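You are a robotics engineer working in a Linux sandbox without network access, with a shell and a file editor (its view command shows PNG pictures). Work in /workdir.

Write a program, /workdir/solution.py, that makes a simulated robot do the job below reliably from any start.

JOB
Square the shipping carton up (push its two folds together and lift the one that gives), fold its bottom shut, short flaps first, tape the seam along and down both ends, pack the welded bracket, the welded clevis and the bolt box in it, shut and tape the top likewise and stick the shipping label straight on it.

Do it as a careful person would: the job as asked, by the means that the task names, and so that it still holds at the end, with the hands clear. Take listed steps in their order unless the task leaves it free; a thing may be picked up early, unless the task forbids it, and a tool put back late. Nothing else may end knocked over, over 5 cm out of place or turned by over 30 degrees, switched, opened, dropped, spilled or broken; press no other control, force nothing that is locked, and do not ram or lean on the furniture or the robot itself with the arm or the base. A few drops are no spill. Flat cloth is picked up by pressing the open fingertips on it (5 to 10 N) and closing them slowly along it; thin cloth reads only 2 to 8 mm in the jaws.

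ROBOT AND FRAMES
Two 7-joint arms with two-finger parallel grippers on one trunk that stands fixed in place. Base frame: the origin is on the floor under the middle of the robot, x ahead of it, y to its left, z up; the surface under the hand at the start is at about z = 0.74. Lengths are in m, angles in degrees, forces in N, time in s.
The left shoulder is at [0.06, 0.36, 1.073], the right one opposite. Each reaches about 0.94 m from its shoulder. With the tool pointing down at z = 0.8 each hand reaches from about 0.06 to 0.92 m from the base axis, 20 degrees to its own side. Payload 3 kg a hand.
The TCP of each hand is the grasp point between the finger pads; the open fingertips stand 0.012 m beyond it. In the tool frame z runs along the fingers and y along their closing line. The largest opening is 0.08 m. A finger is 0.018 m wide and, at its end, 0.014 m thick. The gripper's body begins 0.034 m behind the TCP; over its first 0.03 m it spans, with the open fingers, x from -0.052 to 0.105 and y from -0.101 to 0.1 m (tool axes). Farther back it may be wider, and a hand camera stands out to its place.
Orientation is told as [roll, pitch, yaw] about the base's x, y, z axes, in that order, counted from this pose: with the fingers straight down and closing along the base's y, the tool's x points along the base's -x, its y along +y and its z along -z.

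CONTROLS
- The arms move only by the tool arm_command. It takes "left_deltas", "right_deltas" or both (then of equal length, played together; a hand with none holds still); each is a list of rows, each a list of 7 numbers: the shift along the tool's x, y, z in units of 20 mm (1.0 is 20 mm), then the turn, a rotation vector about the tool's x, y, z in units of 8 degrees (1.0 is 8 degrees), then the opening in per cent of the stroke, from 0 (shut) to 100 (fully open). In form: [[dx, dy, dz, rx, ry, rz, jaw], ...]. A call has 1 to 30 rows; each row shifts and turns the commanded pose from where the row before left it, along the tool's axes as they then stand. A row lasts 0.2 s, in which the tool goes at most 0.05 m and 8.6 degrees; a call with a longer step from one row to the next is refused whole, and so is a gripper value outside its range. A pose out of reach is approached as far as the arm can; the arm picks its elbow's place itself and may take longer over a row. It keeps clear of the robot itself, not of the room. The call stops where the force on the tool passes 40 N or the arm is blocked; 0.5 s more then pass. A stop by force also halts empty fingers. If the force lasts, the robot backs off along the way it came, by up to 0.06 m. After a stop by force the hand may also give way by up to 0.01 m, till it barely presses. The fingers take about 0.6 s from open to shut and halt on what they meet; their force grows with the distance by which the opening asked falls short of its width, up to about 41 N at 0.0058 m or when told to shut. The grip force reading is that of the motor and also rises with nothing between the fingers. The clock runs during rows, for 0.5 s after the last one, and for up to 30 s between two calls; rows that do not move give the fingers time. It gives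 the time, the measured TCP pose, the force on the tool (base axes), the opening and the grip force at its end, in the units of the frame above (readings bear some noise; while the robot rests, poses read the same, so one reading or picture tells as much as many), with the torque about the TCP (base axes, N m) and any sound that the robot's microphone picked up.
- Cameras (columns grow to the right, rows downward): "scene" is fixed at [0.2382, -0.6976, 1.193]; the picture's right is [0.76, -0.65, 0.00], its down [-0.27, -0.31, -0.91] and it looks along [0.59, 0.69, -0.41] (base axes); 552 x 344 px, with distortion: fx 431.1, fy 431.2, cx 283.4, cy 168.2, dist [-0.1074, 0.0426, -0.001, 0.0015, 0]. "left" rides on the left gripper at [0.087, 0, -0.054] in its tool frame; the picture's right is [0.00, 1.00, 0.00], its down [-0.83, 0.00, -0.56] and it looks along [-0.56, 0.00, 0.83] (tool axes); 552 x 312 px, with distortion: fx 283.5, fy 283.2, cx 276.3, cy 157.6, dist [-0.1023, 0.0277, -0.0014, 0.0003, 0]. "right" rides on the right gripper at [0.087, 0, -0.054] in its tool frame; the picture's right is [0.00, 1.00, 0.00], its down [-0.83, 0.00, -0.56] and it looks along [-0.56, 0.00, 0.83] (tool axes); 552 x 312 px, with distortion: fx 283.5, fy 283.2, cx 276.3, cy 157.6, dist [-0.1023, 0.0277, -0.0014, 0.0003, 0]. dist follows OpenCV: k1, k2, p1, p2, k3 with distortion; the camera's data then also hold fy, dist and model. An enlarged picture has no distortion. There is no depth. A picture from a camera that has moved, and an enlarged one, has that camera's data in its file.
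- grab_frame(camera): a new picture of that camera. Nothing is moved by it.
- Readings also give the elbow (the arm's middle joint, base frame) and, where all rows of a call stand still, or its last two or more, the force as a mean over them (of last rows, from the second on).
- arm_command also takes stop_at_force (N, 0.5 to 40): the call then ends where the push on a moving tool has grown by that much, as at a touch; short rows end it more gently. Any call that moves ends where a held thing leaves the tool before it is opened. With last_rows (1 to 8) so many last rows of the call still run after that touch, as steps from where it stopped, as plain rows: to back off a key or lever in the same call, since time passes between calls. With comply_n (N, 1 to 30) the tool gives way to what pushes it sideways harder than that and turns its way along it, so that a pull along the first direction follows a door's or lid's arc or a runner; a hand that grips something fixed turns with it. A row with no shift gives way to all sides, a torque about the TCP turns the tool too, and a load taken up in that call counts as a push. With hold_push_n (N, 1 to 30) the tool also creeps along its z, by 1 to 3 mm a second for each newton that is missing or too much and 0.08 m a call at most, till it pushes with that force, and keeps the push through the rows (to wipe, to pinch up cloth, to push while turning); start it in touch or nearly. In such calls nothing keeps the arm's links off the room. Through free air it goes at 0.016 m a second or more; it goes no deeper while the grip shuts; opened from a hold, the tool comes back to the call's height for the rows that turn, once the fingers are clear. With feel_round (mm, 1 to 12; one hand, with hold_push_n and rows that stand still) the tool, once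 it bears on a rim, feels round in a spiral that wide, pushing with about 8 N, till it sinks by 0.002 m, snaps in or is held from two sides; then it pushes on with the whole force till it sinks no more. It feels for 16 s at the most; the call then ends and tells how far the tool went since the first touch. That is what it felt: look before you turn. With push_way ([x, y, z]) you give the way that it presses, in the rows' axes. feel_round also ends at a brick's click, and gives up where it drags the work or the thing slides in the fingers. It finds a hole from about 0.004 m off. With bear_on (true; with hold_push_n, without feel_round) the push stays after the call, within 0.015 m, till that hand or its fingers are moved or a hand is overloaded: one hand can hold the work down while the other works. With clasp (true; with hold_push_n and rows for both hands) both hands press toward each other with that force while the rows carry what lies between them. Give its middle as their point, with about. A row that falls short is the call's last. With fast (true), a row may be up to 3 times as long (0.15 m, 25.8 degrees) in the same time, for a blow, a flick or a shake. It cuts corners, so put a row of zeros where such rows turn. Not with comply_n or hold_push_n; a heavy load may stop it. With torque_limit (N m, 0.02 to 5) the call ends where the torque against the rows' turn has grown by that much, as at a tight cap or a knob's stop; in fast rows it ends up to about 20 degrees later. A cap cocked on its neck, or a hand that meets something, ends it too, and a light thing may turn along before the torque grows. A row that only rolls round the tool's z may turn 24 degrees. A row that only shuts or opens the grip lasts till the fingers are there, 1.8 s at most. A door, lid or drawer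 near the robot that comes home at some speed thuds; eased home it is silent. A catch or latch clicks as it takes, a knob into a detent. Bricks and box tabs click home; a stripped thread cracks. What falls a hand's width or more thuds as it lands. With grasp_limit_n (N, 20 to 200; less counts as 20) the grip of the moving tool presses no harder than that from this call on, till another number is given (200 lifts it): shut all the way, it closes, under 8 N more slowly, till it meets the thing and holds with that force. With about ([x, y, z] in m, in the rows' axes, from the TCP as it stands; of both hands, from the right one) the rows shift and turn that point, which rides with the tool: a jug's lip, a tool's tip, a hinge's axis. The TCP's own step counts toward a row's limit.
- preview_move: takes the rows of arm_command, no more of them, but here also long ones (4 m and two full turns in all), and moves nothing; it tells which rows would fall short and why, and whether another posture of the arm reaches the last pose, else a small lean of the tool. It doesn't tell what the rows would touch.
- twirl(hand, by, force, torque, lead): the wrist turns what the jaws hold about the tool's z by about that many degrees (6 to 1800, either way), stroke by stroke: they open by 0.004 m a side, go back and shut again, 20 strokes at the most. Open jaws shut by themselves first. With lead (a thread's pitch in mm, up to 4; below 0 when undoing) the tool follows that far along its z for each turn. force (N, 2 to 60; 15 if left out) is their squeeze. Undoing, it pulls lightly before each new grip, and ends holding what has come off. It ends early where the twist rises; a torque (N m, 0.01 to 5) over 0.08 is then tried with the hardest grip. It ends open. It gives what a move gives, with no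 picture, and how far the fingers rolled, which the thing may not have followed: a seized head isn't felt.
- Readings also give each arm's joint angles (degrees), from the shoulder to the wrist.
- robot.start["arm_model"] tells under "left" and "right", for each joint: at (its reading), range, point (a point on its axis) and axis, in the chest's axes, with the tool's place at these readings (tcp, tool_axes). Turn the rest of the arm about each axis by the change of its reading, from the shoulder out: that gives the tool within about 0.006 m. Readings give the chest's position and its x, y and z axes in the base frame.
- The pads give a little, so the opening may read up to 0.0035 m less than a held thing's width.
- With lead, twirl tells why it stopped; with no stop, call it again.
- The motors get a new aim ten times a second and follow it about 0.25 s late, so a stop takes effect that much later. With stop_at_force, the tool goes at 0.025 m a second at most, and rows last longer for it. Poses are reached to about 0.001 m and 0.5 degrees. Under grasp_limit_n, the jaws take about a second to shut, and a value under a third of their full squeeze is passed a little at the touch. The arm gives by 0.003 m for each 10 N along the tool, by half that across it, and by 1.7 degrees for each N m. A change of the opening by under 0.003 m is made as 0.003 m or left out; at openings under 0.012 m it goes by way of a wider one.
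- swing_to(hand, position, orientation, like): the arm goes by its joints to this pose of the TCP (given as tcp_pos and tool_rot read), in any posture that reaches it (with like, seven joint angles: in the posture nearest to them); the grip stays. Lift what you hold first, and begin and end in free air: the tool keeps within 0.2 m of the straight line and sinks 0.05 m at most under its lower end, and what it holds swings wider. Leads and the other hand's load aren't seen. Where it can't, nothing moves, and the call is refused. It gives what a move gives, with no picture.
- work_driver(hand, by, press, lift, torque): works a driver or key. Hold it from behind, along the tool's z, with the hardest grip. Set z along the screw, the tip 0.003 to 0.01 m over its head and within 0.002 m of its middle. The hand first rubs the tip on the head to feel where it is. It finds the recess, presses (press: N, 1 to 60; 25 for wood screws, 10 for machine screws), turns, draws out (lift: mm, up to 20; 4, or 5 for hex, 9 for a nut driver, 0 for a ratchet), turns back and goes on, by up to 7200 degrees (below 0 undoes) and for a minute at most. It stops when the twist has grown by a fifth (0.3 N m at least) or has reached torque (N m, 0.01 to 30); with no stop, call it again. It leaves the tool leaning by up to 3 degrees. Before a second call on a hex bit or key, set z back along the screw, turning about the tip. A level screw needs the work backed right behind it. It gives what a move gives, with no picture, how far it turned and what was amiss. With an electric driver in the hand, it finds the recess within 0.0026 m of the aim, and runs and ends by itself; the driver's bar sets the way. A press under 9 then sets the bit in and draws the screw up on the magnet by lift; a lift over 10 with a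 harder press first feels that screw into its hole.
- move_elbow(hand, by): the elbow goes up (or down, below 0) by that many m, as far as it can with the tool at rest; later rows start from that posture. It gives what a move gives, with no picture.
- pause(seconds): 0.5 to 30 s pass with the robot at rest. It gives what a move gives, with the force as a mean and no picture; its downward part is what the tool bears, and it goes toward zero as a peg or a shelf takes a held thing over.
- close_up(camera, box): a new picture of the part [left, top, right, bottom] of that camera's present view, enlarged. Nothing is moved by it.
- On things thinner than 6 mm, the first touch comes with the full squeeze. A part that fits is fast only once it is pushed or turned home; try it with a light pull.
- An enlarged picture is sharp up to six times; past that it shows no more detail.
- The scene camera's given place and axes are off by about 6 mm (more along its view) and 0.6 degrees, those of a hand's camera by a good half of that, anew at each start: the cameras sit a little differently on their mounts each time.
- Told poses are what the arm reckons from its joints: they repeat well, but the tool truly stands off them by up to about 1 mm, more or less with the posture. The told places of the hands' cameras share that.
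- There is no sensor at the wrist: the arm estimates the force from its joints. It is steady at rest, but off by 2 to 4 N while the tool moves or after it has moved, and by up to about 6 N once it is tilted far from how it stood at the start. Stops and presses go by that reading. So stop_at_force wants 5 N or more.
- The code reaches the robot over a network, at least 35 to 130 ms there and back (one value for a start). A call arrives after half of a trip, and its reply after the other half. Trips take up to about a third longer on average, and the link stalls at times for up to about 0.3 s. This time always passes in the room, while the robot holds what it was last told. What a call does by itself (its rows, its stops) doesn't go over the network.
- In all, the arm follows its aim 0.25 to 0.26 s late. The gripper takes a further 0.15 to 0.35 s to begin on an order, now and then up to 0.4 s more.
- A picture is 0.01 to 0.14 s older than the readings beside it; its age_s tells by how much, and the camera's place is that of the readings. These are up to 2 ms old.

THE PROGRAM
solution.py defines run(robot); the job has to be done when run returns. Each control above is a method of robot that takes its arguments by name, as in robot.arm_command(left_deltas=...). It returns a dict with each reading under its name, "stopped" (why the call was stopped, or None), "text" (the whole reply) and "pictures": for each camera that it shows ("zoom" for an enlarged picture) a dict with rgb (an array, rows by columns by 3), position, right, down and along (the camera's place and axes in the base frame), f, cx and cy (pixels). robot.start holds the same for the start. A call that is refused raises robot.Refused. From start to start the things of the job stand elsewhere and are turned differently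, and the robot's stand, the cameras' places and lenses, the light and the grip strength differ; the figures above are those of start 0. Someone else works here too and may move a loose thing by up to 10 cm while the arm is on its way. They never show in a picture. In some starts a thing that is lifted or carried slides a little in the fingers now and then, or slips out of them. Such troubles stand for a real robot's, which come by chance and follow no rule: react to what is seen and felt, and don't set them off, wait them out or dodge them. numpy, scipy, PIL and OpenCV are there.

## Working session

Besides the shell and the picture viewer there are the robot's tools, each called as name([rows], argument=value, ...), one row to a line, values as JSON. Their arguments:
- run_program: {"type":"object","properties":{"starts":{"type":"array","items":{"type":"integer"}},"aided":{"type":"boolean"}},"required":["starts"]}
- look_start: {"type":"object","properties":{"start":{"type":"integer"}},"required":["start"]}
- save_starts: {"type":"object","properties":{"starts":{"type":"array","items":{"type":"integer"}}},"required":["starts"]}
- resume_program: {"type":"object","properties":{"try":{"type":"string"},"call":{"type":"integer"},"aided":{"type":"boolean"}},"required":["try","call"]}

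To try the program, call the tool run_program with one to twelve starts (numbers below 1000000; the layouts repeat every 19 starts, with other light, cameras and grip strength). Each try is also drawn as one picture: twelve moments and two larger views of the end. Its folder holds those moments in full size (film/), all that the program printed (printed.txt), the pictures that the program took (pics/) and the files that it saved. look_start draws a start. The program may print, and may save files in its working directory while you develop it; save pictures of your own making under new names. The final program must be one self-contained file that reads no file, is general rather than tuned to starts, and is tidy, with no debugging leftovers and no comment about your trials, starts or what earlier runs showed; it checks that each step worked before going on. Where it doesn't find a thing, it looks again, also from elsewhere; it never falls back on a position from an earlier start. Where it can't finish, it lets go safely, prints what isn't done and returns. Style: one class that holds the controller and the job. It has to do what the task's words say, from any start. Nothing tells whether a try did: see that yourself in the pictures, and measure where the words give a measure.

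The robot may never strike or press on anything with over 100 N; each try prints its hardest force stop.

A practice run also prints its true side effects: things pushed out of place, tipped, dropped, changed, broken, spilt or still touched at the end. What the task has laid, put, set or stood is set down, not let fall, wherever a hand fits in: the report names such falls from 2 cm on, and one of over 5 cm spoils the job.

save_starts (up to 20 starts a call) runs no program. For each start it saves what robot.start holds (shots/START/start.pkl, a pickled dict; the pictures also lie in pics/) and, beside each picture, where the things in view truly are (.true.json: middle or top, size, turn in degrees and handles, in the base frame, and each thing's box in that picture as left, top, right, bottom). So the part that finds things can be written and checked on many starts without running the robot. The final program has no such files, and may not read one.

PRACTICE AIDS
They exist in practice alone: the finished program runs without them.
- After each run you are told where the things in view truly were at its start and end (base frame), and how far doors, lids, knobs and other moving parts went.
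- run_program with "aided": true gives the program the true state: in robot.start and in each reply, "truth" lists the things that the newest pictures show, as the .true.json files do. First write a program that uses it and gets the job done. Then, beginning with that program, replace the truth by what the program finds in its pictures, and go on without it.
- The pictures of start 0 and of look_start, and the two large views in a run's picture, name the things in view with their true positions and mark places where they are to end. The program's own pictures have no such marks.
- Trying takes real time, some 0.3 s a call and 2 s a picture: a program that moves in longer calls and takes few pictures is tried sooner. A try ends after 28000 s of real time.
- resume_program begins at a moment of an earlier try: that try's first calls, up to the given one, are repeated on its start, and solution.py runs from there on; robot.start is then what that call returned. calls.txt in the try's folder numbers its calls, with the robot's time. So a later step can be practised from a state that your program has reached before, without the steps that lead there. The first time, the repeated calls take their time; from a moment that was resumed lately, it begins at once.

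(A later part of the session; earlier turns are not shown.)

run_program(starts=[600,601,602,603,604,605,606,607,608,609,610,611])

```text
start 600: the program ran to its end; ended at 846 s after 398 calls; force stops 0; side effects: none; picture: runs/129_start600/film.png
truly, at the start (base frame, m): shipping carton middle [0.738, -0.198, 0.742], turned -110.0 degrees; welded bracket middle [0.693, 0.002, 0.759], turned -113.0 degrees; shipping carton inside top [0.696, -0.182, 0.818], turned -110.0 degrees; welded clevis middle [0.763, 0.276, 0.759], turned 50.0 degrees; bolt box middle [0.689, 0.154, 0.756], turned -27.0 degrees; shipping label middle [0.851, 0.047, 0.815], turned -93.0 degrees; shipping carton back bottom flap middle [0.603, -0.308, 0.751], turned to 0.0 degrees (shut 90.0, open 0.0); shipping carton back wall middle [0.687, -0.338, 0.751], turned to 178.0 degrees (shut 90.0, open 0.0); label feeder middle [0.877, 0.045, 0.777], turned -93.0 degrees; shipping carton front bottom flap middle [0.655, -0.167, 0.742], turned to 0.0 degrees (shut 90.0, open 0.0); shipping carton back top flap middle [0.77, -0.369, 0.751], turned to 0.0 degrees (shut 90.0, open 0.0); shipping carton left bottom flap middle [0.671, -0.136, 0.748], turned to 0.0 degrees (shut 90.0, open 0.0); shipping carton left wall middle [0.75, -0.165, 0.748], turned to 2.0 degrees (shut 90.0, open 0.0); shipping carton front top flap middle [0.822, -0.228, 0.742], turned to 0.0 degrees (shut 90.0, open 0.0); red tape gun middle [0.748, -0.575, 0.769], turned 12.0 degrees; shipping carton left top flap middle [0.83, -0.194, 0.748], turned to 0.0 degrees (shut 90.0, open 0.0)
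truly, at the end (base frame, m): shipping carton middle [0.666, -0.341, 0.792], turned 172.0 degrees; shipping label middle [0.667, -0.266, 0.845], turned -99.0 degrees; shipping carton front top flap middle [0.671, -0.303, 0.843], turned to 90.2 degrees (shut 90.0, open 0.0); shipping carton right top flap middle [0.601, -0.252, 0.839], turned to 89.9 degrees (shut 90.0, open 0.0); shipping carton right wall middle [0.563, -0.248, 0.792], turned to 87.5 degrees (shut 90.0, open 0.0); shipping carton back top flap middle [0.676, -0.226, 0.843], turned to 90.2 degrees (shut 90.0, open 0.0); shipping carton left top flap middle [0.746, -0.277, 0.839], turned to 89.9 degrees (shut 90.0, open 0.0); red tape gun middle [0.755, -0.574, 0.769], turned 11.0 degrees
truly, parts that move: shipping carton back bottom flap turns from 90 (shut) to 0 (open) degrees: 0 at the start, -0.6 to 90.3 on the way, 90 at the end; shipping carton back wall turns from 90 (shut) to 0 (open) degrees: 178 at the start, 45 to 178 on the way, 92.5 at the end; shipping carton front bottom flap turns from 90 (shut) to 0 (open) degrees: 0 at the start, -0.8 to 90.3 on the way, 90 at the end; shipping carton back top flap turns from 90 (shut) to 0 (open) degrees: 0 at the start, -142.7 to 90.3 on the way, 90.2 at the end; shipping carton left bottom flap turns from 90 (shut) to 0 (open) degrees: 0 at the start, 0 to 117.4 on the way, 89.7 at the end; shipping carton left wall turns from 90 (shut) to 0 (open) degrees: 2 at the start, 2 to 135 on the way, 87.5 at the end; shipping carton front top flap turns from 90 (shut) to 0 (open) degrees: 0 at the start, -142.2 to 90.3 on the way, 90.2 at the end; shipping carton left top flap turns from 90 (shut) to 0 (open) degrees: 0 at the start, 0 to 118.6 on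 the way, 89.9 at the end

start 601: the program ran to its end; ended at 832 s after 402 calls; force stops 0; side effects: welded clevis was let fall 2 cm into its place; picture: runs/129_start601/film.png
truly, at the start (base frame, m): shipping carton middle [0.78, -0.225, 0.742], turned -90.0 degrees; welded bracket middle [0.704, -0.079, 0.759], turned -180.0 degrees; shipping carton inside top [0.735, -0.225, 0.818], turned -90.0 degrees; welded clevis middle [0.716, 0.167, 0.759], turned 44.0 degrees; bolt box middle [0.774, 0.029, 0.756], turned -138.0 degrees; shipping label middle [0.87, -0.01, 0.815], turned -90.0 degrees; shipping carton back bottom flap middle [0.691, -0.375, 0.751], turned to 0.0 degrees (shut 90.0, open 0.0); shipping carton right bottom flap middle [0.695, -0.41, 0.744], turned to -0.0 degrees (shut 90.0, open 0.0); shipping carton front bottom flap middle [0.691, -0.225, 0.742], turned to 0.0 degrees (shut 90.0, open 0.0); shipping carton left bottom flap middle [0.695, -0.19, 0.748], turned to 0.0 degrees (shut 90.0, open 0.0); shipping carton back wall middle [0.78, -0.375, 0.751], turned to 178.0 degrees (shut 90.0, open 0.0); shipping carton right wall middle [0.78, -0.41, 0.744], turned to 2.0 degrees (shut 90.0, open 0.0); shipping carton left wall middle [0.78, -0.19, 0.748], turned to 2.0 degrees (shut 90.0, open 0.0)
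truly, at the end (base frame, m): shipping carton middle [0.665, -0.347, 0.792], turned 172.0 degrees; shipping label middle [0.673, -0.271, 0.845], turned -98.0 degrees; shipping carton front top flap middle [0.67, -0.309, 0.843], turned to 90.2 degrees (shut 90.0, open 0.0); shipping carton right top flap middle [0.599, -0.259, 0.839], turned to 89.9 degrees (shut 90.0, open 0.0); shipping carton right wall middle [0.561, -0.255, 0.792], turned to 87.4 degrees (shut 90.0, open 0.0); shipping carton back top flap middle [0.674, -0.232, 0.843], turned to 90.1 degrees (shut 90.0, open 0.0); shipping carton left top flap middle [0.745, -0.282, 0.839], turned to 89.9 degrees (shut 90.0, open 0.0); shipping carton front bottom flap middle [0.67, -0.309, 0.742], turned to 90.0 degrees (shut 90.0, open 0.0); red tape gun middle [0.796, -0.602, 0.769], turned 9.0 degrees; shipping carton back wall middle [0.679, -0.194, 0.792], turned to 92.6 degrees (shut 90.0, open 0.0); shipping carton left wall middle [0.783, -0.285, 0.792], turned to 87.4 degrees (shut 90.0, open 0.0)
truly, parts that move: shipping carton back bottom flap turns from 90 (shut) to 0 (open) degrees: 0 at the start, -1.5 to 90.3 on the way, 90 at the end; shipping carton right bottom flap turns from 90 (shut) to 0 (open) degrees: -0 at the start, -0 to 118.6 on the way, 89.7 at the end; shipping carton front bottom flap turns from 90 (shut) to 0 (open) degrees: 0 at the start, -2 to 90.2 on the way, 90 at the end; shipping carton left bottom flap turns from 90 (shut) to 0 (open) degrees: 0 at the start, 0 to 112.5 on the way, 89.7 at the end; shipping carton back wall turns from 90 (shut) to 0 (open) degrees: 178 at the start, 45 to 178 on the way, 92.6 at the end; shipping carton right wall turns from 90 (shut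) to 0 (open) degrees: 2 at the start, 2 to 135 on the way, 87.4 at the end; shipping carton left wall turns from 90 (shut) to 0 (open) degrees: 2 at the start, 2 to 135 on the way, 87.4 at the end; shipping carton back top flap turns from 90 (shut) to 0 (open) degrees: 0 at the start, -141.1 to 90.3 on the way, 90.1 at the end

start 602: the program ran to its end; ended at 827 s after 407 calls; force stops 0; side effects: none; picture: runs/129_start602/film.png
truly, at the start (base frame, m): shipping carton middle [0.713, -0.2, 0.742], turned -62.0 degrees; welded bracket middle [0.622, 0.031, 0.759], turned -163.0 degrees; shipping carton inside top [0.674, -0.221, 0.818], turned -62.0 degrees; welded clevis middle [0.607, 0.265, 0.759], turned 123.0 degrees; bolt box middle [0.594, 0.161, 0.756], turned 81.0 degrees; shipping label middle [0.778, 0.054, 0.815], turned -60.0 degrees; shipping carton front bottom flap middle [0.635, -0.242, 0.742], turned to 0.0 degrees (shut 90.0, open 0.0); shipping carton left bottom flap middle [0.621, -0.21, 0.748], turned to 0.0 degrees (shut 90.0, open 0.0); shipping carton back bottom flap middle [0.705, -0.374, 0.751], turned to 0.0 degrees (shut 90.0, open 0.0); shipping carton left wall middle [0.696, -0.169, 0.748], turned to 2.0 degrees (shut 90.0, open 0.0); shipping carton right bottom flap middle [0.726, -0.404, 0.744], turned to -0.0 degrees (shut 90.0, open 0.0); shipping carton back wall middle [0.784, -0.332, 0.751], turned to 178.0 degrees (shut 90.0, open 0.0); shipping carton left top flap middle [0.771, -0.129, 0.748], turned to 0.0 degrees (shut 90.0, open 0.0); shipping carton front top flap middle [0.791, -0.158, 0.742], turned to 0.0 degrees (shut 90.0, open 0.0); label feeder middle [0.8, 0.067,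 0.777], turned -60.0 degrees; red tape gun middle [0.749, -0.529, 0.769], turned 6.0 degrees
truly, at the end (base frame, m): shipping carton middle [0.663, -0.316, 0.792], turned 171.0 degrees; shipping label middle [0.676, -0.24, 0.845], turned -100.0 degrees; shipping carton front top flap middle [0.669, -0.278, 0.843], turned to 90.2 degrees (shut 90.0, open 0.0); shipping carton right top flap middle [0.599, -0.226, 0.839], turned to 89.9 degrees (shut 90.0, open 0.0); shipping carton right wall middle [0.561, -0.221, 0.792], turned to 87.4 degrees (shut 90.0, open 0.0); red tape gun middle [0.755, -0.527, 0.769], turned 5.0 degrees; shipping carton back top flap middle [0.675, -0.201, 0.843], turned to 90.2 degrees (shut 90.0, open 0.0); shipping carton front bottom flap middle [0.669, -0.278, 0.742], turned to 90.0 degrees (shut 90.0, open 0.0)
truly, parts that move: shipping carton front bottom flap turns from 90 (shut) to 0 (open) degrees: 0 at the start, -0.9 to 90.3 on the way, 90 at the end; shipping carton left bottom flap turns from 90 (shut) to 0 (open) degrees: 0 at the start, 0 to 114 on the way, 89.7 at the end; shipping carton back bottom flap turns from 90 (shut) to 0 (open) degrees: 0 at the start, -0.7 to 90.3 on the way, 90 at the end; shipping carton left wall turns from 90 (shut) to 0 (open) degrees: 2 at the start, 2 to 135 on the way, 87.4 at the end; shipping carton right bottom flap turns from 90 (shut) to 0 (open) degrees: -0 at the start, -0 to 119.3 on the way, 89.7 at the end; shipping carton back wall turns from 90 (shut) to 0 (open) degrees: 178 at the start, 45 to 178 on the way, 92.6 at the end; shipping carton left top flap turns from 90 (shut) to 0 (open) degrees: 0 at the start, 0 to 119.1 on the way, 89.9 at the end; shipping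 carton front top flap turns from 90 (shut) to 0 (open) degrees: 0 at the start, -143.6 to 90.3 on the way, 90.2 at the end

start 603: the program ran to its end; ended at 832 s after 404 calls; force stops 0; side effects: none; picture: runs/129_start603/film.png
truly, at the start (base frame, m): shipping carton middle [0.73, -0.175, 0.742], turned -90.0 degrees; welded bracket middle [0.719, 0.241, 0.759], turned 88.0 degrees; shipping carton inside top [0.685, -0.175, 0.818], turned -90.0 degrees; welded clevis middle [0.661, 0.15, 0.759], turned 22.0 degrees; bolt box middle [0.608, 0.006, 0.756], turned 144.0 degrees; shipping label middle [0.82, 0.04, 0.815], turned -90.0 degrees; shipping carton back bottom flap middle [0.641, -0.325, 0.751], turned to 0.0 degrees (shut 90.0, open 0.0); shipping carton right bottom flap middle [0.645, -0.36, 0.744], turned to -0.0 degrees (shut 90.0, open 0.0); shipping carton front bottom flap middle [0.641, -0.175, 0.742], turned to 0.0 degrees (shut 90.0, open 0.0); shipping carton left bottom flap middle [0.645, -0.14, 0.748], turned to 0.0 degrees (shut 90.0, open 0.0); shipping carton back wall middle [0.73, -0.325, 0.751], turned to 178.0 degrees (shut 90.0, open 0.0); shipping carton left wall middle [0.73, -0.14, 0.748], turned to 2.0 degrees (shut 90.0, open 0.0); label feeder middle [0.846, 0.04, 0.777], turned -90.0 degrees; shipping carton back top flap middle [0.819, -0.325, 0.751], turned to 0.0 degrees (shut 90.0, open 0.0)
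truly, at the end (base frame, m): shipping carton middle [0.668, -0.331, 0.792], turned 172.0 degrees; shipping label middle [0.677, -0.255, 0.845], turned -98.0 degrees; shipping carton front top flap middle [0.673, -0.293, 0.843], turned to 90.2 degrees (shut 90.0, open 0.0); shipping carton right top flap middle [0.602, -0.243, 0.839], turned to 89.9 degrees (shut 90.0, open 0.0); shipping carton right wall middle [0.564, -0.239, 0.792], turned to 87.4 degrees (shut 90.0, open 0.0); shipping carton back top flap middle [0.677, -0.216, 0.843], turned to 90.2 degrees (shut 90.0, open 0.0); red tape gun middle [0.753, -0.557, 0.769], turned 9.0 degrees
truly, parts that move: shipping carton back bottom flap turns from 90 (shut) to 0 (open) degrees: 0 at the start, -1.9 to 90.3 on the way, 90 at the end; shipping carton right bottom flap turns from 90 (shut) to 0 (open) degrees: -0 at the start, -0 to 120.7 on the way, 89.7 at the end; shipping carton front bottom flap turns from 90 (shut) to 0 (open) degrees: 0 at the start, -1.5 to 90.3 on the way, 90 at the end; shipping carton left bottom flap turns from 90 (shut) to 0 (open) degrees: 0 at the start, 0 to 111.7 on the way, 89.7 at the end; shipping carton back wall turns from 90 (shut) to 0 (open) degrees: 178 at the start, 45 to 178 on the way, 92.6 at the end; shipping carton left wall turns from 90 (shut) to 0 (open) degrees: 2 at the start, 2 to 135 on the way, 87.4 at the end; shipping carton back top flap turns from 90 (shut) to 0 (open) degrees: 0 at the start, -142 to 90.3 on the way, 90.2 at the end; shipping carton left top flap turns from 90 (shut) to 0 (open) degrees: 0 at the start, 0 to 119.9 on the way, 89.9 at the end

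start 604: the program ran to its end; ended at 881 s after 426 calls; force stops 0; side effects: none; picture: runs/129_start604/film.png
truly, at the start (base frame, m): shipping carton middle [0.694, -0.213, 0.742], turned -58.0 degrees; welded bracket middle [0.615, 0.07, 0.759], turned 7.0 degrees; shipping carton inside top [0.656, -0.236, 0.818], turned -58.0 degrees; welded clevis middle [0.659, -0.016, 0.759], turned -131.0 degrees; bolt box middle [0.833, 0.2, 0.756], turned 26.0 degrees; shipping label middle [0.793, 0.022, 0.815], turned -75.0 degrees; shipping carton left bottom flap middle [0.604, -0.228, 0.748], turned to 0.0 degrees (shut 90.0, open 0.0); shipping carton front bottom flap middle [0.619, -0.26, 0.742], turned to 0.0 degrees (shut 90.0, open 0.0); shipping carton back bottom flap middle [0.699, -0.387, 0.751], turned to 0.0 degrees (shut 90.0, open 0.0); shipping carton left wall middle [0.675, -0.183, 0.748], turned to 2.0 degrees (shut 90.0, open 0.0); shipping carton right bottom flap middle [0.721, -0.414, 0.744], turned to -0.0 degrees (shut 90.0, open 0.0); shipping carton back wall middle [0.774, -0.339, 0.751], turned to 178.0 degrees (shut 90.0, open 0.0); shipping carton left top flap middle [0.747, -0.138, 0.748], turned to 0.0 degrees (shut 90.0, open 0.0); shipping carton front top flap middle [0.769, -0.165, 0.742], turned to 0.0 degrees (shut 90.0, open 0.0); shipping carton back top flap middle [0.849, -0.292, 0.751], turned to 0.0 degrees (shut 90.0, open 0.0); label feeder middle [0.818, 0.028, 0.777], turned -75.0 degrees
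truly, at the end (base frame, m): shipping carton middle [0.666, -0.351, 0.792], turned 172.0 degrees; shipping label middle [0.677, -0.276, 0.845], turned -98.0 degrees; shipping carton front top flap middle [0.671, -0.313, 0.843], turned to 90.2 degrees (shut 90.0, open 0.0); shipping carton right top flap middle [0.6, -0.263, 0.839], turned to 89.9 degrees (shut 90.0, open 0.0); shipping carton right wall middle [0.562, -0.259, 0.792], turned to 87.4 degrees (shut 90.0, open 0.0); shipping carton back top flap middle [0.675, -0.236, 0.843], turned to 90.2 degrees (shut 90.0, open 0.0); red tape gun middle [0.761, -0.65, 0.769], turned 30.0 degrees; shipping carton back wall middle [0.68, -0.198, 0.792], turned to 92.6 degrees (shut 90.0, open 0.0); shipping carton left wall middle [0.784, -0.289, 0.792], turned to 87.4 degrees (shut 90.0, open 0.0)
truly, parts that move: shipping carton left bottom flap turns from 90 (shut) to 0 (open) degrees: 0 at the start, 0 to 111.6 on the way, 89.7 at the end; shipping carton front bottom flap turns from 90 (shut) to 0 (open) degrees: 0 at the start, -1.5 to 90.3 on the way, 90 at the end; shipping carton back bottom flap turns from 90 (shut) to 0 (open) degrees: 0 at the start, -2.4 to 90.3 on the way, 90 at the end; shipping carton left wall turns from 90 (shut) to 0 (open) degrees: 2 at the start, 2 to 135 on the way, 87.4 at the end; shipping carton right bottom flap turns from 90 (shut) to 0 (open) degrees: -0 at the start, -0 to 118.6 on the way, 89.7 at the end; shipping carton back wall turns from 90 (shut) to 0 (open) degrees: 178 at the start, 45 to 178 on the way, 92.6 at the end; shipping carton left top flap turns from 90 (shut) to 0 (open) degrees: 0 at the start, 0 to 119.2 on the way, 89.9 at the end; shipping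 carton front top flap turns from 90 (shut) to 0 (open) degrees: 0 at the start, -142.1 to 90.3 on the way, 90.2 at the end

start 605: the program ran to its end; ended at 844 s after 407 calls; force stops 0; side effects: none; picture: runs/129_start605/film.png
truly, at the start (base frame, m): shipping carton middle [0.73, -0.225, 0.742], turned -90.0 degrees; welded bracket middle [0.73, 0.077, 0.759], turned 176.0 degrees; shipping carton inside top [0.685, -0.225, 0.818], turned -90.0 degrees; welded clevis middle [0.765, 0.165, 0.759], turned 121.0 degrees; bolt box middle [0.585, 0.034, 0.756], turned 146.0 degrees; shipping label middle [0.82, -0.01, 0.815], turned -90.0 degrees; shipping carton back bottom flap middle [0.641, -0.375, 0.751], turned to 0.0 degrees (shut 90.0, open 0.0); shipping carton right bottom flap middle [0.645, -0.41, 0.744], turned to -0.0 degrees (shut 90.0, open 0.0); shipping carton front bottom flap middle [0.641, -0.225, 0.742], turned to 0.0 degrees (shut 90.0, open 0.0); shipping carton left bottom flap middle [0.645, -0.19, 0.748], turned to 0.0 degrees (shut 90.0, open 0.0); shipping carton back wall middle [0.73, -0.375, 0.751], turned to 178.0 degrees (shut 90.0, open 0.0); shipping carton left wall middle [0.73, -0.19, 0.748], turned to 2.0 degrees (shut 90.0, open 0.0); label feeder middle [0.846, -0.01, 0.777], turned -90.0 degrees; shipping carton back top flap middle [0.819, -0.375, 0.751], turned to 0.0 degrees (shut 90.0, open 0.0); shipping carton front top flap middle [0.819, -0.225, 0.742], turned to 0.0 degrees (shut 90.0, open 0.0); shipping carton left top flap middle [0.815, -0.19, 0.748], turned to 0.0 degrees (shut 90.0, open 0.0)
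truly, at the end (base frame, m): shipping carton middle [0.664, -0.347, 0.792], turned 173.0 degrees; shipping label middle [0.676, -0.274, 0.845], turned -98.0 degrees; shipping carton front top flap middle [0.669, -0.309, 0.843], turned to 90.2 degrees (shut 90.0, open 0.0); shipping carton right top flap middle [0.598, -0.259, 0.839], turned to 90.0 degrees (shut 90.0, open 0.0); shipping carton right wall middle [0.56, -0.256, 0.792], turned to 87.4 degrees (shut 90.0, open 0.0); shipping carton back top flap middle [0.673, -0.232, 0.843], turned to 90.3 degrees (shut 90.0, open 0.0); shipping carton left top flap middle [0.744, -0.281, 0.839], turned to 90.0 degrees (shut 90.0, open 0.0); red tape gun middle [0.748, -0.603, 0.769], turned 9.0 degrees; shipping carton back wall middle [0.678, -0.194, 0.792], turned to 92.6 degrees (shut 90.0, open 0.0)
truly, parts that move: shipping carton back bottom flap turns from 90 (shut) to 0 (open) degrees: 0 at the start, -1.5 to 90.3 on the way, 90 at the end; shipping carton right bottom flap turns from 90 (shut) to 0 (open) degrees: -0 at the start, -0 to 117.7 on the way, 89.7 at the end; shipping carton front bottom flap turns from 90 (shut) to 0 (open) degrees: 0 at the start, -1.1 to 90.3 on the way, 90 at the end; shipping carton left bottom flap turns from 90 (shut) to 0 (open) degrees: 0 at the start, 0 to 117.9 on the way, 89.7 at the end; shipping carton back wall turns from 90 (shut) to 0 (open) degrees: 178 at the start, 45 to 178 on the way, 92.6 at the end; shipping carton left wall turns from 90 (shut) to 0 (open) degrees: 2 at the start, 2 to 135 on the way, 87.4 at the end; shipping carton back top flap turns from 90 (shut) to 0 (open) degrees: 0 at the start, -141.7 to 90.3 on the way, 90.3 at the end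; shipping carton front top flap turns from 90 (shut) to 0 (open) degrees: 0 at the start, -143.1 to 90.3 on the way, 90.2 at the end

start 606: the program ran to its end; ended at 825 s after 386 calls; force stops 0; side effects: welded bracket was let fall 2 cm into its place; picture: runs/129_start606/film.png
truly, at the start (base frame, m): shipping carton middle [0.669, -0.227, 0.742], turned -54.0 degrees; welded bracket middle [0.828, 0.159, 0.759], turned 144.0 degrees; shipping carton inside top [0.633, -0.254, 0.818], turned -54.0 degrees; welded clevis middle [0.702, 0.04, 0.759], turned 2.0 degrees; bolt box middle [0.612, -0.038, 0.756], turned 110.0 degrees; shipping label middle [0.87, -0.042, 0.815], turned -87.0 degrees; shipping carton left bottom flap middle [0.58, -0.249, 0.748], turned to 0.0 degrees (shut 90.0, open 0.0); shipping carton front bottom flap middle [0.597, -0.279, 0.742], turned to 0.0 degrees (shut 90.0, open 0.0); shipping carton left wall middle [0.648, -0.199, 0.748], turned to 2.0 degrees (shut 90.0, open 0.0); shipping carton back bottom flap middle [0.685, -0.401, 0.751], turned to 0.0 degrees (shut 90.0, open 0.0); shipping carton left top flap middle [0.717, -0.149, 0.748], turned to 0.0 degrees (shut 90.0, open 0.0); shipping carton back wall middle [0.757, -0.349, 0.751], turned to 178.0 degrees (shut 90.0, open 0.0); shipping carton right bottom flap middle [0.708, -0.427, 0.744], turned to -0.0 degrees (shut 90.0, open 0.0); label feeder middle [0.896, -0.04, 0.777], turned -87.0 degrees; shipping carton front top flap middle [0.741, -0.175, 0.742], turned to 0.0 degrees (shut 90.0, open 0.0); shipping carton back top flap middle [0.829, -0.297, 0.751], turned to 0.0 degrees (shut 90.0, open 0.0)
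truly, at the end (base frame, m): shipping carton middle [0.667, -0.35, 0.792], turned 172.0 degrees; shipping label middle [0.67, -0.274, 0.845], turned -98.0 degrees; shipping carton front top flap middle [0.672, -0.312, 0.843], turned to 90.2 degrees (shut 90.0, open 0.0); shipping carton right top flap middle [0.601, -0.262, 0.839], turned to 89.9 degrees (shut 90.0, open 0.0); shipping carton right wall middle [0.563, -0.258, 0.792], turned to 87.5 degrees (shut 90.0, open 0.0); shipping carton back top flap middle [0.676, -0.235, 0.843], turned to 90.2 degrees (shut 90.0, open 0.0); shipping carton left top flap middle [0.747, -0.285, 0.839], turned to 89.9 degrees (shut 90.0, open 0.0); red tape gun middle [0.741, -0.639, 0.769], turned 25.0 degrees; shipping carton back wall middle [0.681, -0.197, 0.792], turned to 92.5 degrees (shut 90.0, open 0.0); shipping carton left wall middle [0.785, -0.288, 0.792], turned to 87.5 degrees (shut 90.0, open 0.0)
truly, parts that move: shipping carton left bottom flap turns from 90 (shut) to 0 (open) degrees: 0 at the start, 0 to 116.6 on the way, 89.7 at the end; shipping carton front bottom flap turns from 90 (shut) to 0 (open) degrees: 0 at the start, -1.2 to 90.3 on the way, 90 at the end; shipping carton left wall turns from 90 (shut) to 0 (open) degrees: 2 at the start, 2 to 135 on the way, 87.5 at the end; shipping carton back bottom flap turns from 90 (shut) to 0 (open) degrees: 0 at the start, -1 to 90.3 on the way, 90 at the end; shipping carton left top flap turns from 90 (shut) to 0 (open) degrees: 0 at the start, 0 to 119.5 on the way, 89.9 at the end; shipping carton back wall turns from 90 (shut) to 0 (open) degrees: 178 at the start, 45 to 178 on the way, 92.5 at the end; shipping carton right bottom flap turns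 from 90 (shut) to 0 (open) degrees: -0 at the start, -0 to 120.2 on the way, 89.7 at the end; shipping carton front top flap turns from 90 (shut) to 0 (open) degrees: 0 at the start, -142 to 90.3 on the way, 90.2 at the end

start 607: the program ran to its end; ended at 1104 s after 533 calls; force stops 0; side effects: welded bracket was let fall 2 cm into its place; picture: runs/129_start607/film.png
truly, at the start (base frame, m): shipping carton middle [0.73, -0.275, 0.742], turned -90.0 degrees; welded bracket middle [0.638, -0.13, 0.759], turned -179.0 degrees; shipping carton inside top [0.686, -0.275, 0.818], turned -90.0 degrees; welded clevis middle [0.626, 0.086, 0.759], turned -176.0 degrees; bolt box middle [0.709, -0.048, 0.756], turned -74.0 degrees; shipping label middle [0.82, -0.06, 0.815], turned -90.0 degrees; shipping carton back bottom flap middle [0.641, -0.425, 0.751], turned to 0.0 degrees (shut 90.0, open 0.0); shipping carton right bottom flap middle [0.645, -0.46, 0.744], turned to -0.0 degrees (shut 90.0, open 0.0); shipping carton front bottom flap middle [0.641, -0.275, 0.742], turned to 0.0 degrees (shut 90.0, open 0.0); shipping carton back wall middle [0.73, -0.425, 0.751], turned to 178.0 degrees (shut 90.0, open 0.0); shipping carton right wall middle [0.73, -0.46, 0.744], turned to 2.0 degrees (shut 90.0, open 0.0); shipping carton left bottom flap middle [0.645, -0.24, 0.748], turned to 0.0 degrees (shut 90.0, open 0.0); shipping carton left wall middle [0.73, -0.24, 0.748], turned to 2.0 degrees (shut 90.0, open 0.0); shipping carton back top flap middle [0.819, -0.425, 0.751], turned to 0.0 degrees (shut 90.0, open 0.0); shipping carton right top flap middle [0.815, -0.46, 0.744], turned to -0.0 degrees (shut 90.0, open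 0.0); red tape gun middle [0.744, -0.656, 0.769], turned 10.0 degrees
truly, at the end (base frame, m): shipping carton middle [0.669, -0.348, 0.792], turned 172.0 degrees; shipping label middle [0.678, -0.272, 0.845], turned -98.0 degrees; shipping carton front top flap middle [0.674, -0.31, 0.843], turned to 90.2 degrees (shut 90.0, open 0.0); shipping carton right top flap middle [0.603, -0.26, 0.839], turned to 89.9 degrees (shut 90.0, open 0.0); shipping carton right wall middle [0.565, -0.256, 0.792], turned to 87.6 degrees (shut 90.0, open 0.0); shipping carton back top flap middle [0.678, -0.232, 0.843], turned to 90.2 degrees (shut 90.0, open 0.0); shipping carton left top flap middle [0.749, -0.282, 0.839], turned to 89.9 degrees (shut 90.0, open 0.0); red tape gun middle [0.747, -0.658, 0.769], turned 10.0 degrees
truly, parts that move: shipping carton back bottom flap turns from 90 (shut) to 0 (open) degrees: 0 at the start, -1.5 to 90.3 on the way, 90 at the end; shipping carton right bottom flap turns from 90 (shut) to 0 (open) degrees: -0 at the start, -0 to 120.9 on the way, 89.7 at the end; shipping carton front bottom flap turns from 90 (shut) to 0 (open) degrees: 0 at the start, -1.5 to 90.3 on the way, 90 at the end; shipping carton back wall turns from 90 (shut) to 0 (open) degrees: 178 at the start, 45 to 178 on the way, 92.4 at the end; shipping carton right wall turns from 90 (shut) to 0 (open) degrees: 2 at the start, 2 to 135 on the way, 87.6 at the end; shipping carton left bottom flap turns from 90 (shut) to 0 (open) degrees: 0 at the start, 0 to 111.2 on the way, 89.7 at the end; shipping carton left wall turns from 90 (shut) to 0 (open) degrees: 2 at the start, 2 to 135 on the way, 87.6 at the end; shipping carton back top flap turns from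 90 (shut) to 0 (open) degrees: 0 at the start, -142 to 90.3 on the way, 90.2 at the end

start 608: the program ran to its end; ended at 895 s after 424 calls; force stops 0; side effects: none; picture: runs/129_start608/film.png
truly, at the start (base frame, m): shipping carton middle [0.73, -0.075, 0.742], turned -90.0 degrees; welded bracket middle [0.712, 0.127, 0.759], turned -101.0 degrees; shipping carton inside top [0.685, -0.075, 0.818], turned -90.0 degrees; welded clevis middle [0.706, 0.284, 0.759], turned 32.0 degrees; bolt box middle [0.587, 0.106, 0.756], turned 147.0 degrees; shipping label middle [0.82, 0.14, 0.815], turned -90.0 degrees; label feeder middle [0.846, 0.14, 0.777], turned -90.0 degrees; shipping carton back bottom flap middle [0.641, -0.225, 0.751], turned to 0.0 degrees (shut 90.0, open 0.0); shipping carton right bottom flap middle [0.645, -0.26, 0.744], turned to -0.0 degrees (shut 90.0, open 0.0); shipping carton back wall middle [0.73, -0.225, 0.751], turned to 178.0 degrees (shut 90.0, open 0.0); shipping carton front bottom flap middle [0.641, -0.075, 0.742], turned to 0.0 degrees (shut 90.0, open 0.0); shipping carton right wall middle [0.73, -0.26, 0.744], turned to 2.0 degrees (shut 90.0, open 0.0); shipping carton left bottom flap middle [0.645, -0.04, 0.748], turned to 0.0 degrees (shut 90.0, open 0.0); shipping carton left wall middle [0.73, -0.04, 0.748], turned to 2.0 degrees (shut 90.0, open 0.0); shipping carton left top flap middle [0.815, -0.04, 0.748], turned to 0.0 degrees (shut 90.0, open 0.0); shipping carton back top flap middle [0.819, -0.225, 0.751], turned to 0.0 degrees (shut 90.0, open 0.0)
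truly, at the end (base frame, m): shipping carton middle [0.664, -0.257, 0.792], turned 172.0 degrees; shipping label middle [0.668, -0.181, 0.845], turned -99.0 degrees; shipping carton front top flap middle [0.669, -0.219, 0.843], turned to 90.2 degrees (shut 90.0, open 0.0); red tape gun middle [0.745, -0.451, 0.769], turned 10.0 degrees; shipping carton right top flap middle [0.599, -0.168, 0.839], turned to 89.9 degrees (shut 90.0, open 0.0); shipping carton right wall middle [0.561, -0.165, 0.792], turned to 87.4 degrees (shut 90.0, open 0.0)
truly, parts that move: shipping carton back bottom flap turns from 90 (shut) to 0 (open) degrees: 0 at the start, -1.5 to 90.3 on the way, 90 at the end; shipping carton right bottom flap turns from 90 (shut) to 0 (open) degrees: -0 at the start, -0 to 120.7 on the way, 89.7 at the end; shipping carton back wall turns from 90 (shut) to 0 (open) degrees: 178 at the start, 45 to 178 on the way, 92.6 at the end; shipping carton front bottom flap turns from 90 (shut) to 0 (open) degrees: 0 at the start, -1.5 to 90.3 on the way, 90 at the end; shipping carton right wall turns from 90 (shut) to 0 (open) degrees: 2 at the start, 2 to 135 on the way, 87.4 at the end; shipping carton left bottom flap turns from 90 (shut) to 0 (open) degrees: 0 at the start, 0 to 112.2 on the way, 89.7 at the end; shipping carton left wall turns from 90 (shut) to 0 (open) degrees: 2 at the start, 2 to 135 on the way, 87.4 at the end; shipping carton left top flap turns from 90 (shut) to 0 (open) degrees: 0 at the start, 0 to 118.2 on the way, 89.9 at the end

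start 609: the program ran to its end; ended at 886 s after 442 calls; force stops 0; side effects: none; picture: runs/129_start609/film.png
truly, at the start (base frame, m): shipping carton middle [0.743, -0.088, 0.742], turned -95.0 degrees; welded bracket middle [0.848, 0.288, 0.759], turned -32.0 degrees; shipping carton inside top [0.699, -0.083, 0.818], turned -95.0 degrees; welded clevis middle [0.751, 0.363, 0.759], turned -174.0 degrees; bolt box middle [0.693, 0.172, 0.756], turned 154.0 degrees; shipping label middle [0.893, 0.136, 0.815], turned -80.0 degrees; shipping carton back bottom flap middle [0.64, -0.228, 0.751], turned to 0.0 degrees (shut 90.0, open 0.0); shipping carton front bottom flap middle [0.655, -0.079, 0.742], turned to 0.0 degrees (shut 90.0, open 0.0); shipping carton left bottom flap middle [0.662, -0.045, 0.748], turned to 0.0 degrees (shut 90.0, open 0.0); shipping carton back wall middle [0.729, -0.237, 0.751], turned to 178.0 degrees (shut 90.0, open 0.0); shipping carton left wall middle [0.747, -0.053, 0.748], turned to 2.0 degrees (shut 90.0, open 0.0); shipping carton back top flap middle [0.817, -0.245, 0.751], turned to 0.0 degrees (shut 90.0, open 0.0); shipping carton front top flap middle [0.832, -0.096, 0.742], turned to 0.0 degrees (shut 90.0, open 0.0); shipping carton left top flap middle [0.831, -0.061, 0.748], turned to 0.0 degrees (shut 90.0, open 0.0)
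truly, at the end (base frame, m): shipping carton middle [0.663, -0.266, 0.792], turned 172.0 degrees; shipping label middle [0.672, -0.192, 0.845], turned -98.0 degrees; shipping carton front top flap middle [0.668, -0.228, 0.843], turned to 90.2 degrees (shut 90.0, open 0.0); shipping carton right top flap middle [0.597, -0.178, 0.839], turned to 89.9 degrees (shut 90.0, open 0.0); shipping carton right wall middle [0.559, -0.174, 0.792], turned to 87.4 degrees (shut 90.0, open 0.0); shipping carton left top flap middle [0.743, -0.201, 0.839], turned to 89.9 degrees (shut 90.0, open 0.0)
truly, parts that move: shipping carton back bottom flap turns from 90 (shut) to 0 (open) degrees: 0 at the start, -1.5 to 90.3 on the way, 90 at the end; shipping carton front bottom flap turns from 90 (shut) to 0 (open) degrees: 0 at the start, -1.5 to 90.3 on the way, 90 at the end; shipping carton left bottom flap turns from 90 (shut) to 0 (open) degrees: 0 at the start, 0 to 118.8 on the way, 89.7 at the end; shipping carton back wall turns from 90 (shut) to 0 (open) degrees: 178 at the start, 45 to 178 on the way, 92.6 at the end; shipping carton left wall turns from 90 (shut) to 0 (open) degrees: 2 at the start, 2 to 135 on the way, 87.4 at the end; shipping carton back top flap turns from 90 (shut) to 0 (open) degrees: 0 at the start, -142.7 to 90.3 on the way, 90.2 at the end; shipping carton front top flap turns from 90 (shut) to 0 (open) degrees: 0 at the start, -143 to 90.3 on the way, 90.2 at the end; shipping carton left top flap turns from 90 (shut) to 0 (open) degrees: 0 at the start, 0 to 117.5 on the way, 89.9 at the end

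start 610: the program ran to its end; ended at 862 s after 412 calls; force stops 0; side effects: welded clevis was let fall 2 cm into its place; picture: runs/129_start610/film.png
truly, at the start (base frame, m): shipping carton middle [0.779, -0.292, 0.742], turned -101.0 degrees; welded bracket middle [0.726, -0.062, 0.759], turned -101.0 degrees; shipping carton inside top [0.735, -0.284, 0.818], turned -101.0 degrees; welded clevis middle [0.606, 0.076, 0.759], turned -38.0 degrees; bolt box middle [0.615, -0.074, 0.756], turned 27.0 degrees; shipping label middle [0.82, -0.06, 0.815], turned -90.0 degrees; shipping carton front bottom flap middle [0.692, -0.276, 0.742], turned to 0.0 degrees (shut 90.0, open 0.0); shipping carton back bottom flap middle [0.664, -0.423, 0.751], turned to 0.0 degrees (shut 90.0, open 0.0); shipping carton left bottom flap middle [0.702, -0.242, 0.748], turned to 0.0 degrees (shut 90.0, open 0.0); shipping carton right bottom flap middle [0.661, -0.458, 0.744], turned to -0.0 degrees (shut 90.0, open 0.0); label feeder middle [0.846, -0.06, 0.777], turned -90.0 degrees; shipping carton left wall middle [0.785, -0.258, 0.748], turned to 2.0 degrees (shut 90.0, open 0.0); shipping carton back wall middle [0.751, -0.439, 0.751], turned to 178.0 degrees (shut 90.0, open 0.0)
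truly, at the end (base frame, m): shipping carton middle [0.666, -0.348, 0.792], turned 172.0 degrees; shipping label middle [0.671, -0.272, 0.845], turned -99.0 degrees; shipping carton front top flap middle [0.671, -0.31, 0.843], turned to 90.2 degrees (shut 90.0, open 0.0); shipping carton right top flap middle [0.6, -0.26, 0.839], turned to 89.9 degrees (shut 90.0, open 0.0); shipping carton right wall middle [0.562, -0.256, 0.792], turned to 87.4 degrees (shut 90.0, open 0.0); shipping carton back top flap middle [0.675, -0.233, 0.843], turned to 90.2 degrees (shut 90.0, open 0.0); shipping carton left top flap middle [0.746, -0.283, 0.839], turned to 89.9 degrees (shut 90.0, open 0.0); red tape gun middle [0.751, -0.649, 0.769], turned 11.0 degrees
truly, parts that move: shipping carton front bottom flap turns from 90 (shut) to 0 (open) degrees: 0 at the start, -1.5 to 90.3 on the way, 90 at the end; shipping carton back bottom flap turns from 90 (shut) to 0 (open) degrees: 0 at the start, -1.5 to 90.3 on the way, 90 at the end; shipping carton left bottom flap turns from 90 (shut) to 0 (open) degrees: 0 at the start, 0 to 113.3 on the way, 89.7 at the end; shipping carton right bottom flap turns from 90 (shut) to 0 (open) degrees: -0 at the start, -0 to 118 on the way, 89.7 at the end; shipping carton left wall turns from 90 (shut) to 0 (open) degrees: 2 at the start, 2 to 135 on the way, 87.4 at the end; shipping carton back wall turns from 90 (shut) to 0 (open) degrees: 178 at the start, 45 to 178 on the way, 92.6 at the end; shipping carton back top flap turns from 90 (shut) to 0 (open) degrees: 0 at the start, -141.8 to 90.3 on the way, 90.2 at the end; shipping carton front top flap turns from 90 (shut) to 0 (open) degrees: 0 at the start, -141.9 to 90.3 on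 the way, 90.2 at the end

start 611: the program ran to its end; ended at 873 s after 418 calls; force stops 0; side effects: none; picture: runs/129_start611/film.png
truly, at the start (base frame, m): shipping carton middle [0.73, -0.175, 0.742], turned -90.0 degrees; welded bracket middle [0.704, -0.008, 0.759], turned 169.0 degrees; shipping carton inside top [0.685, -0.175, 0.818], turned -90.0 degrees; welded clevis middle [0.646, 0.166, 0.759], turned 1.0 degrees; bolt box middle [0.571, 0.069, 0.756], turned -69.0 degrees; shipping label middle [0.82, 0.04, 0.815], turned -90.0 degrees; shipping carton back bottom flap middle [0.641, -0.325, 0.751], turned to 0.0 degrees (shut 90.0, open 0.0); shipping carton right bottom flap middle [0.645, -0.36, 0.744], turned to -0.0 degrees (shut 90.0, open 0.0); shipping carton back wall middle [0.73, -0.325, 0.751], turned to 178.0 degrees (shut 90.0, open 0.0); shipping carton front bottom flap middle [0.641, -0.175, 0.742], turned to 0.0 degrees (shut 90.0, open 0.0); shipping carton left bottom flap middle [0.645, -0.14, 0.748], turned to 0.0 degrees (shut 90.0, open 0.0); shipping carton right wall middle [0.73, -0.36, 0.744], turned to 2.0 degrees (shut 90.0, open 0.0); shipping carton left wall middle [0.73, -0.14, 0.748], turned to 2.0 degrees (shut 90.0, open 0.0); shipping carton back top flap middle [0.819, -0.325, 0.751], turned to 0.0 degrees (shut 90.0, open 0.0); shipping carton front top flap middle [0.819, -0.175, 0.742], turned to 0.0 degrees (shut 90.0, open 0.0); shipping carton left top flap middle [0.815, -0.14, 0.748], turned to 0.0 degrees (shut 90.0, open 0.0)
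truly, at the end (base frame, m): shipping carton middle [0.665, -0.335, 0.792], turned 172.0 degrees; shipping label middle [0.673, -0.259, 0.845], turned -98.0 degrees; shipping carton front top flap middle [0.67, -0.297, 0.843], turned to 90.2 degrees (shut 90.0, open 0.0); shipping carton right top flap middle [0.6, -0.247, 0.839], turned to 89.9 degrees (shut 90.0, open 0.0); shipping carton right wall middle [0.562, -0.243, 0.792], turned to 87.4 degrees (shut 90.0, open 0.0); shipping carton back top flap middle [0.675, -0.22, 0.843], turned to 90.2 degrees (shut 90.0, open 0.0); red tape gun middle [0.752, -0.558, 0.769], turned 10.0 degrees
truly, parts that move: shipping carton back bottom flap turns from 90 (shut) to 0 (open) degrees: 0 at the start, -1 to 90.3 on the way, 90 at the end; shipping carton right bottom flap turns from 90 (shut) to 0 (open) degrees: -0 at the start, -0 to 117.6 on the way, 89.7 at the end; shipping carton back wall turns from 90 (shut) to 0 (open) degrees: 178 at the start, 45 to 178 on the way, 92.6 at the end; shipping carton front bottom flap turns from 90 (shut) to 0 (open) degrees: 0 at the start, -1.1 to 90.3 on the way, 90 at the end; shipping carton left bottom flap turns from 90 (shut) to 0 (open) degrees: 0 at the start, 0 to 114.9 on the way, 89.7 at the end; shipping carton right wall turns from 90 (shut) to 0 (open) degrees: 2 at the start, 2 to 135 on the way, 87.4 at the end; shipping carton left wall turns from 90 (shut) to 0 (open) degrees: 2 at the start, 2 to 135 on the way, 87.4 at the end; shipping carton back top flap turns from 90 (shut) to 0 (open) degrees: 0 at the start, -142.9 to 90.3 on the way, 90.2 at the end
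```

```bash
cd /workdir; cat dev/verify.py; for d in runs/129_*; do echo "$d printed:[$(cat $d/printed.txt | head -c 200)] pauses: $(grep pause $d/calls.txt | awk '{printf "%s@%s ", $1,$2}')"; done; python3 dev/verify.py 129_ 0 6; cp out/s.png out/s1.png;  python3 dev/verify.py 129_ 6 6; cp out/s.png out/s2.png
```

```text
# verify.py runprefix first count : contact sheet of the tape ends, the contents and the label
import sys,glob,json,cv2,numpy as np
ds=sorted(glob.glob(f'/workdir/runs/{sys.argv[1]}*'))[int(sys.argv[2]):][:int(sys.argv[3])]
rows=[]
for d in ds:
    P=[]
    for f in sorted(glob.glob(d+'/pics/*_right.json'),key=lambda f:int(f.split('/')[-1].split('_')[0])):
        j=json.load(open(f)); j=j.get('camera',j); P.append((f[:-5]+'.png',j['position'][2],np.degrees(np.arccos(-j['along'][2]))))
    bot=[p for p,z,t in P if abs(z-1.058)<.006 and abs(t-34)<3]; top=[p for p,z,t in P if abs(z-.984)<.006 and abs(t-34)<3]
    pk=[p for p,z,t in P if abs(z-1.08)<.006 and abs(t-8)<1.2]
    sel=bot[-2:]+pk[-1:]+top[-2:]+[P[-1][0]]
    print(d.split('/')[-1],len(bot)//2,len(pk),len(top)//2)
    ims=[cv2.resize(cv2.imread(p)[:,96:456],None,fx=.85,fy=.85,interpolation=cv2.INTER_AREA) for p in sel]
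    while len(ims)<6: ims.append(ims[0]*0)
    r=np.hstack(ims); cv2.putText(r,d[-3:],(4,18),0,.6,(0,255,255),2); rows.append(r)
cv2.imwrite('/workdir/out/s.png',np.vstack(rows))
runs/129_start600 printed:[] pauses: 
runs/129_start601 printed:[] pauses: 
runs/129_start602 printed:[] pauses: 
runs/129_start603 printed:[] pauses: 
runs/129_start604 printed:[] pauses: 167@321.5 
runs/129_start605 printed:[] pauses: 
runs/129_start606 printed:[] pauses: 
runs/129_start607 printed:[] pauses: 169@324.8 
runs/129_start608 printed:[] pauses: 
runs/129_start609 printed:[] pauses: 244@467.5 
runs/129_start610 printed:[] pauses: 
runs/129_start611 printed:[] pauses: 
129_start600 1 3 1
129_start601 1 3 1
129_start602 1 3 1
129_start603 1 3 1
129_start604 1 3 1
129_start605 1 3 1
129_start606 1 3 1
129_start607 2 3 1
129_start608 1 3 1
129_start609 1 4 1
129_start610 1 3 1
129_start611 1 3 1
```

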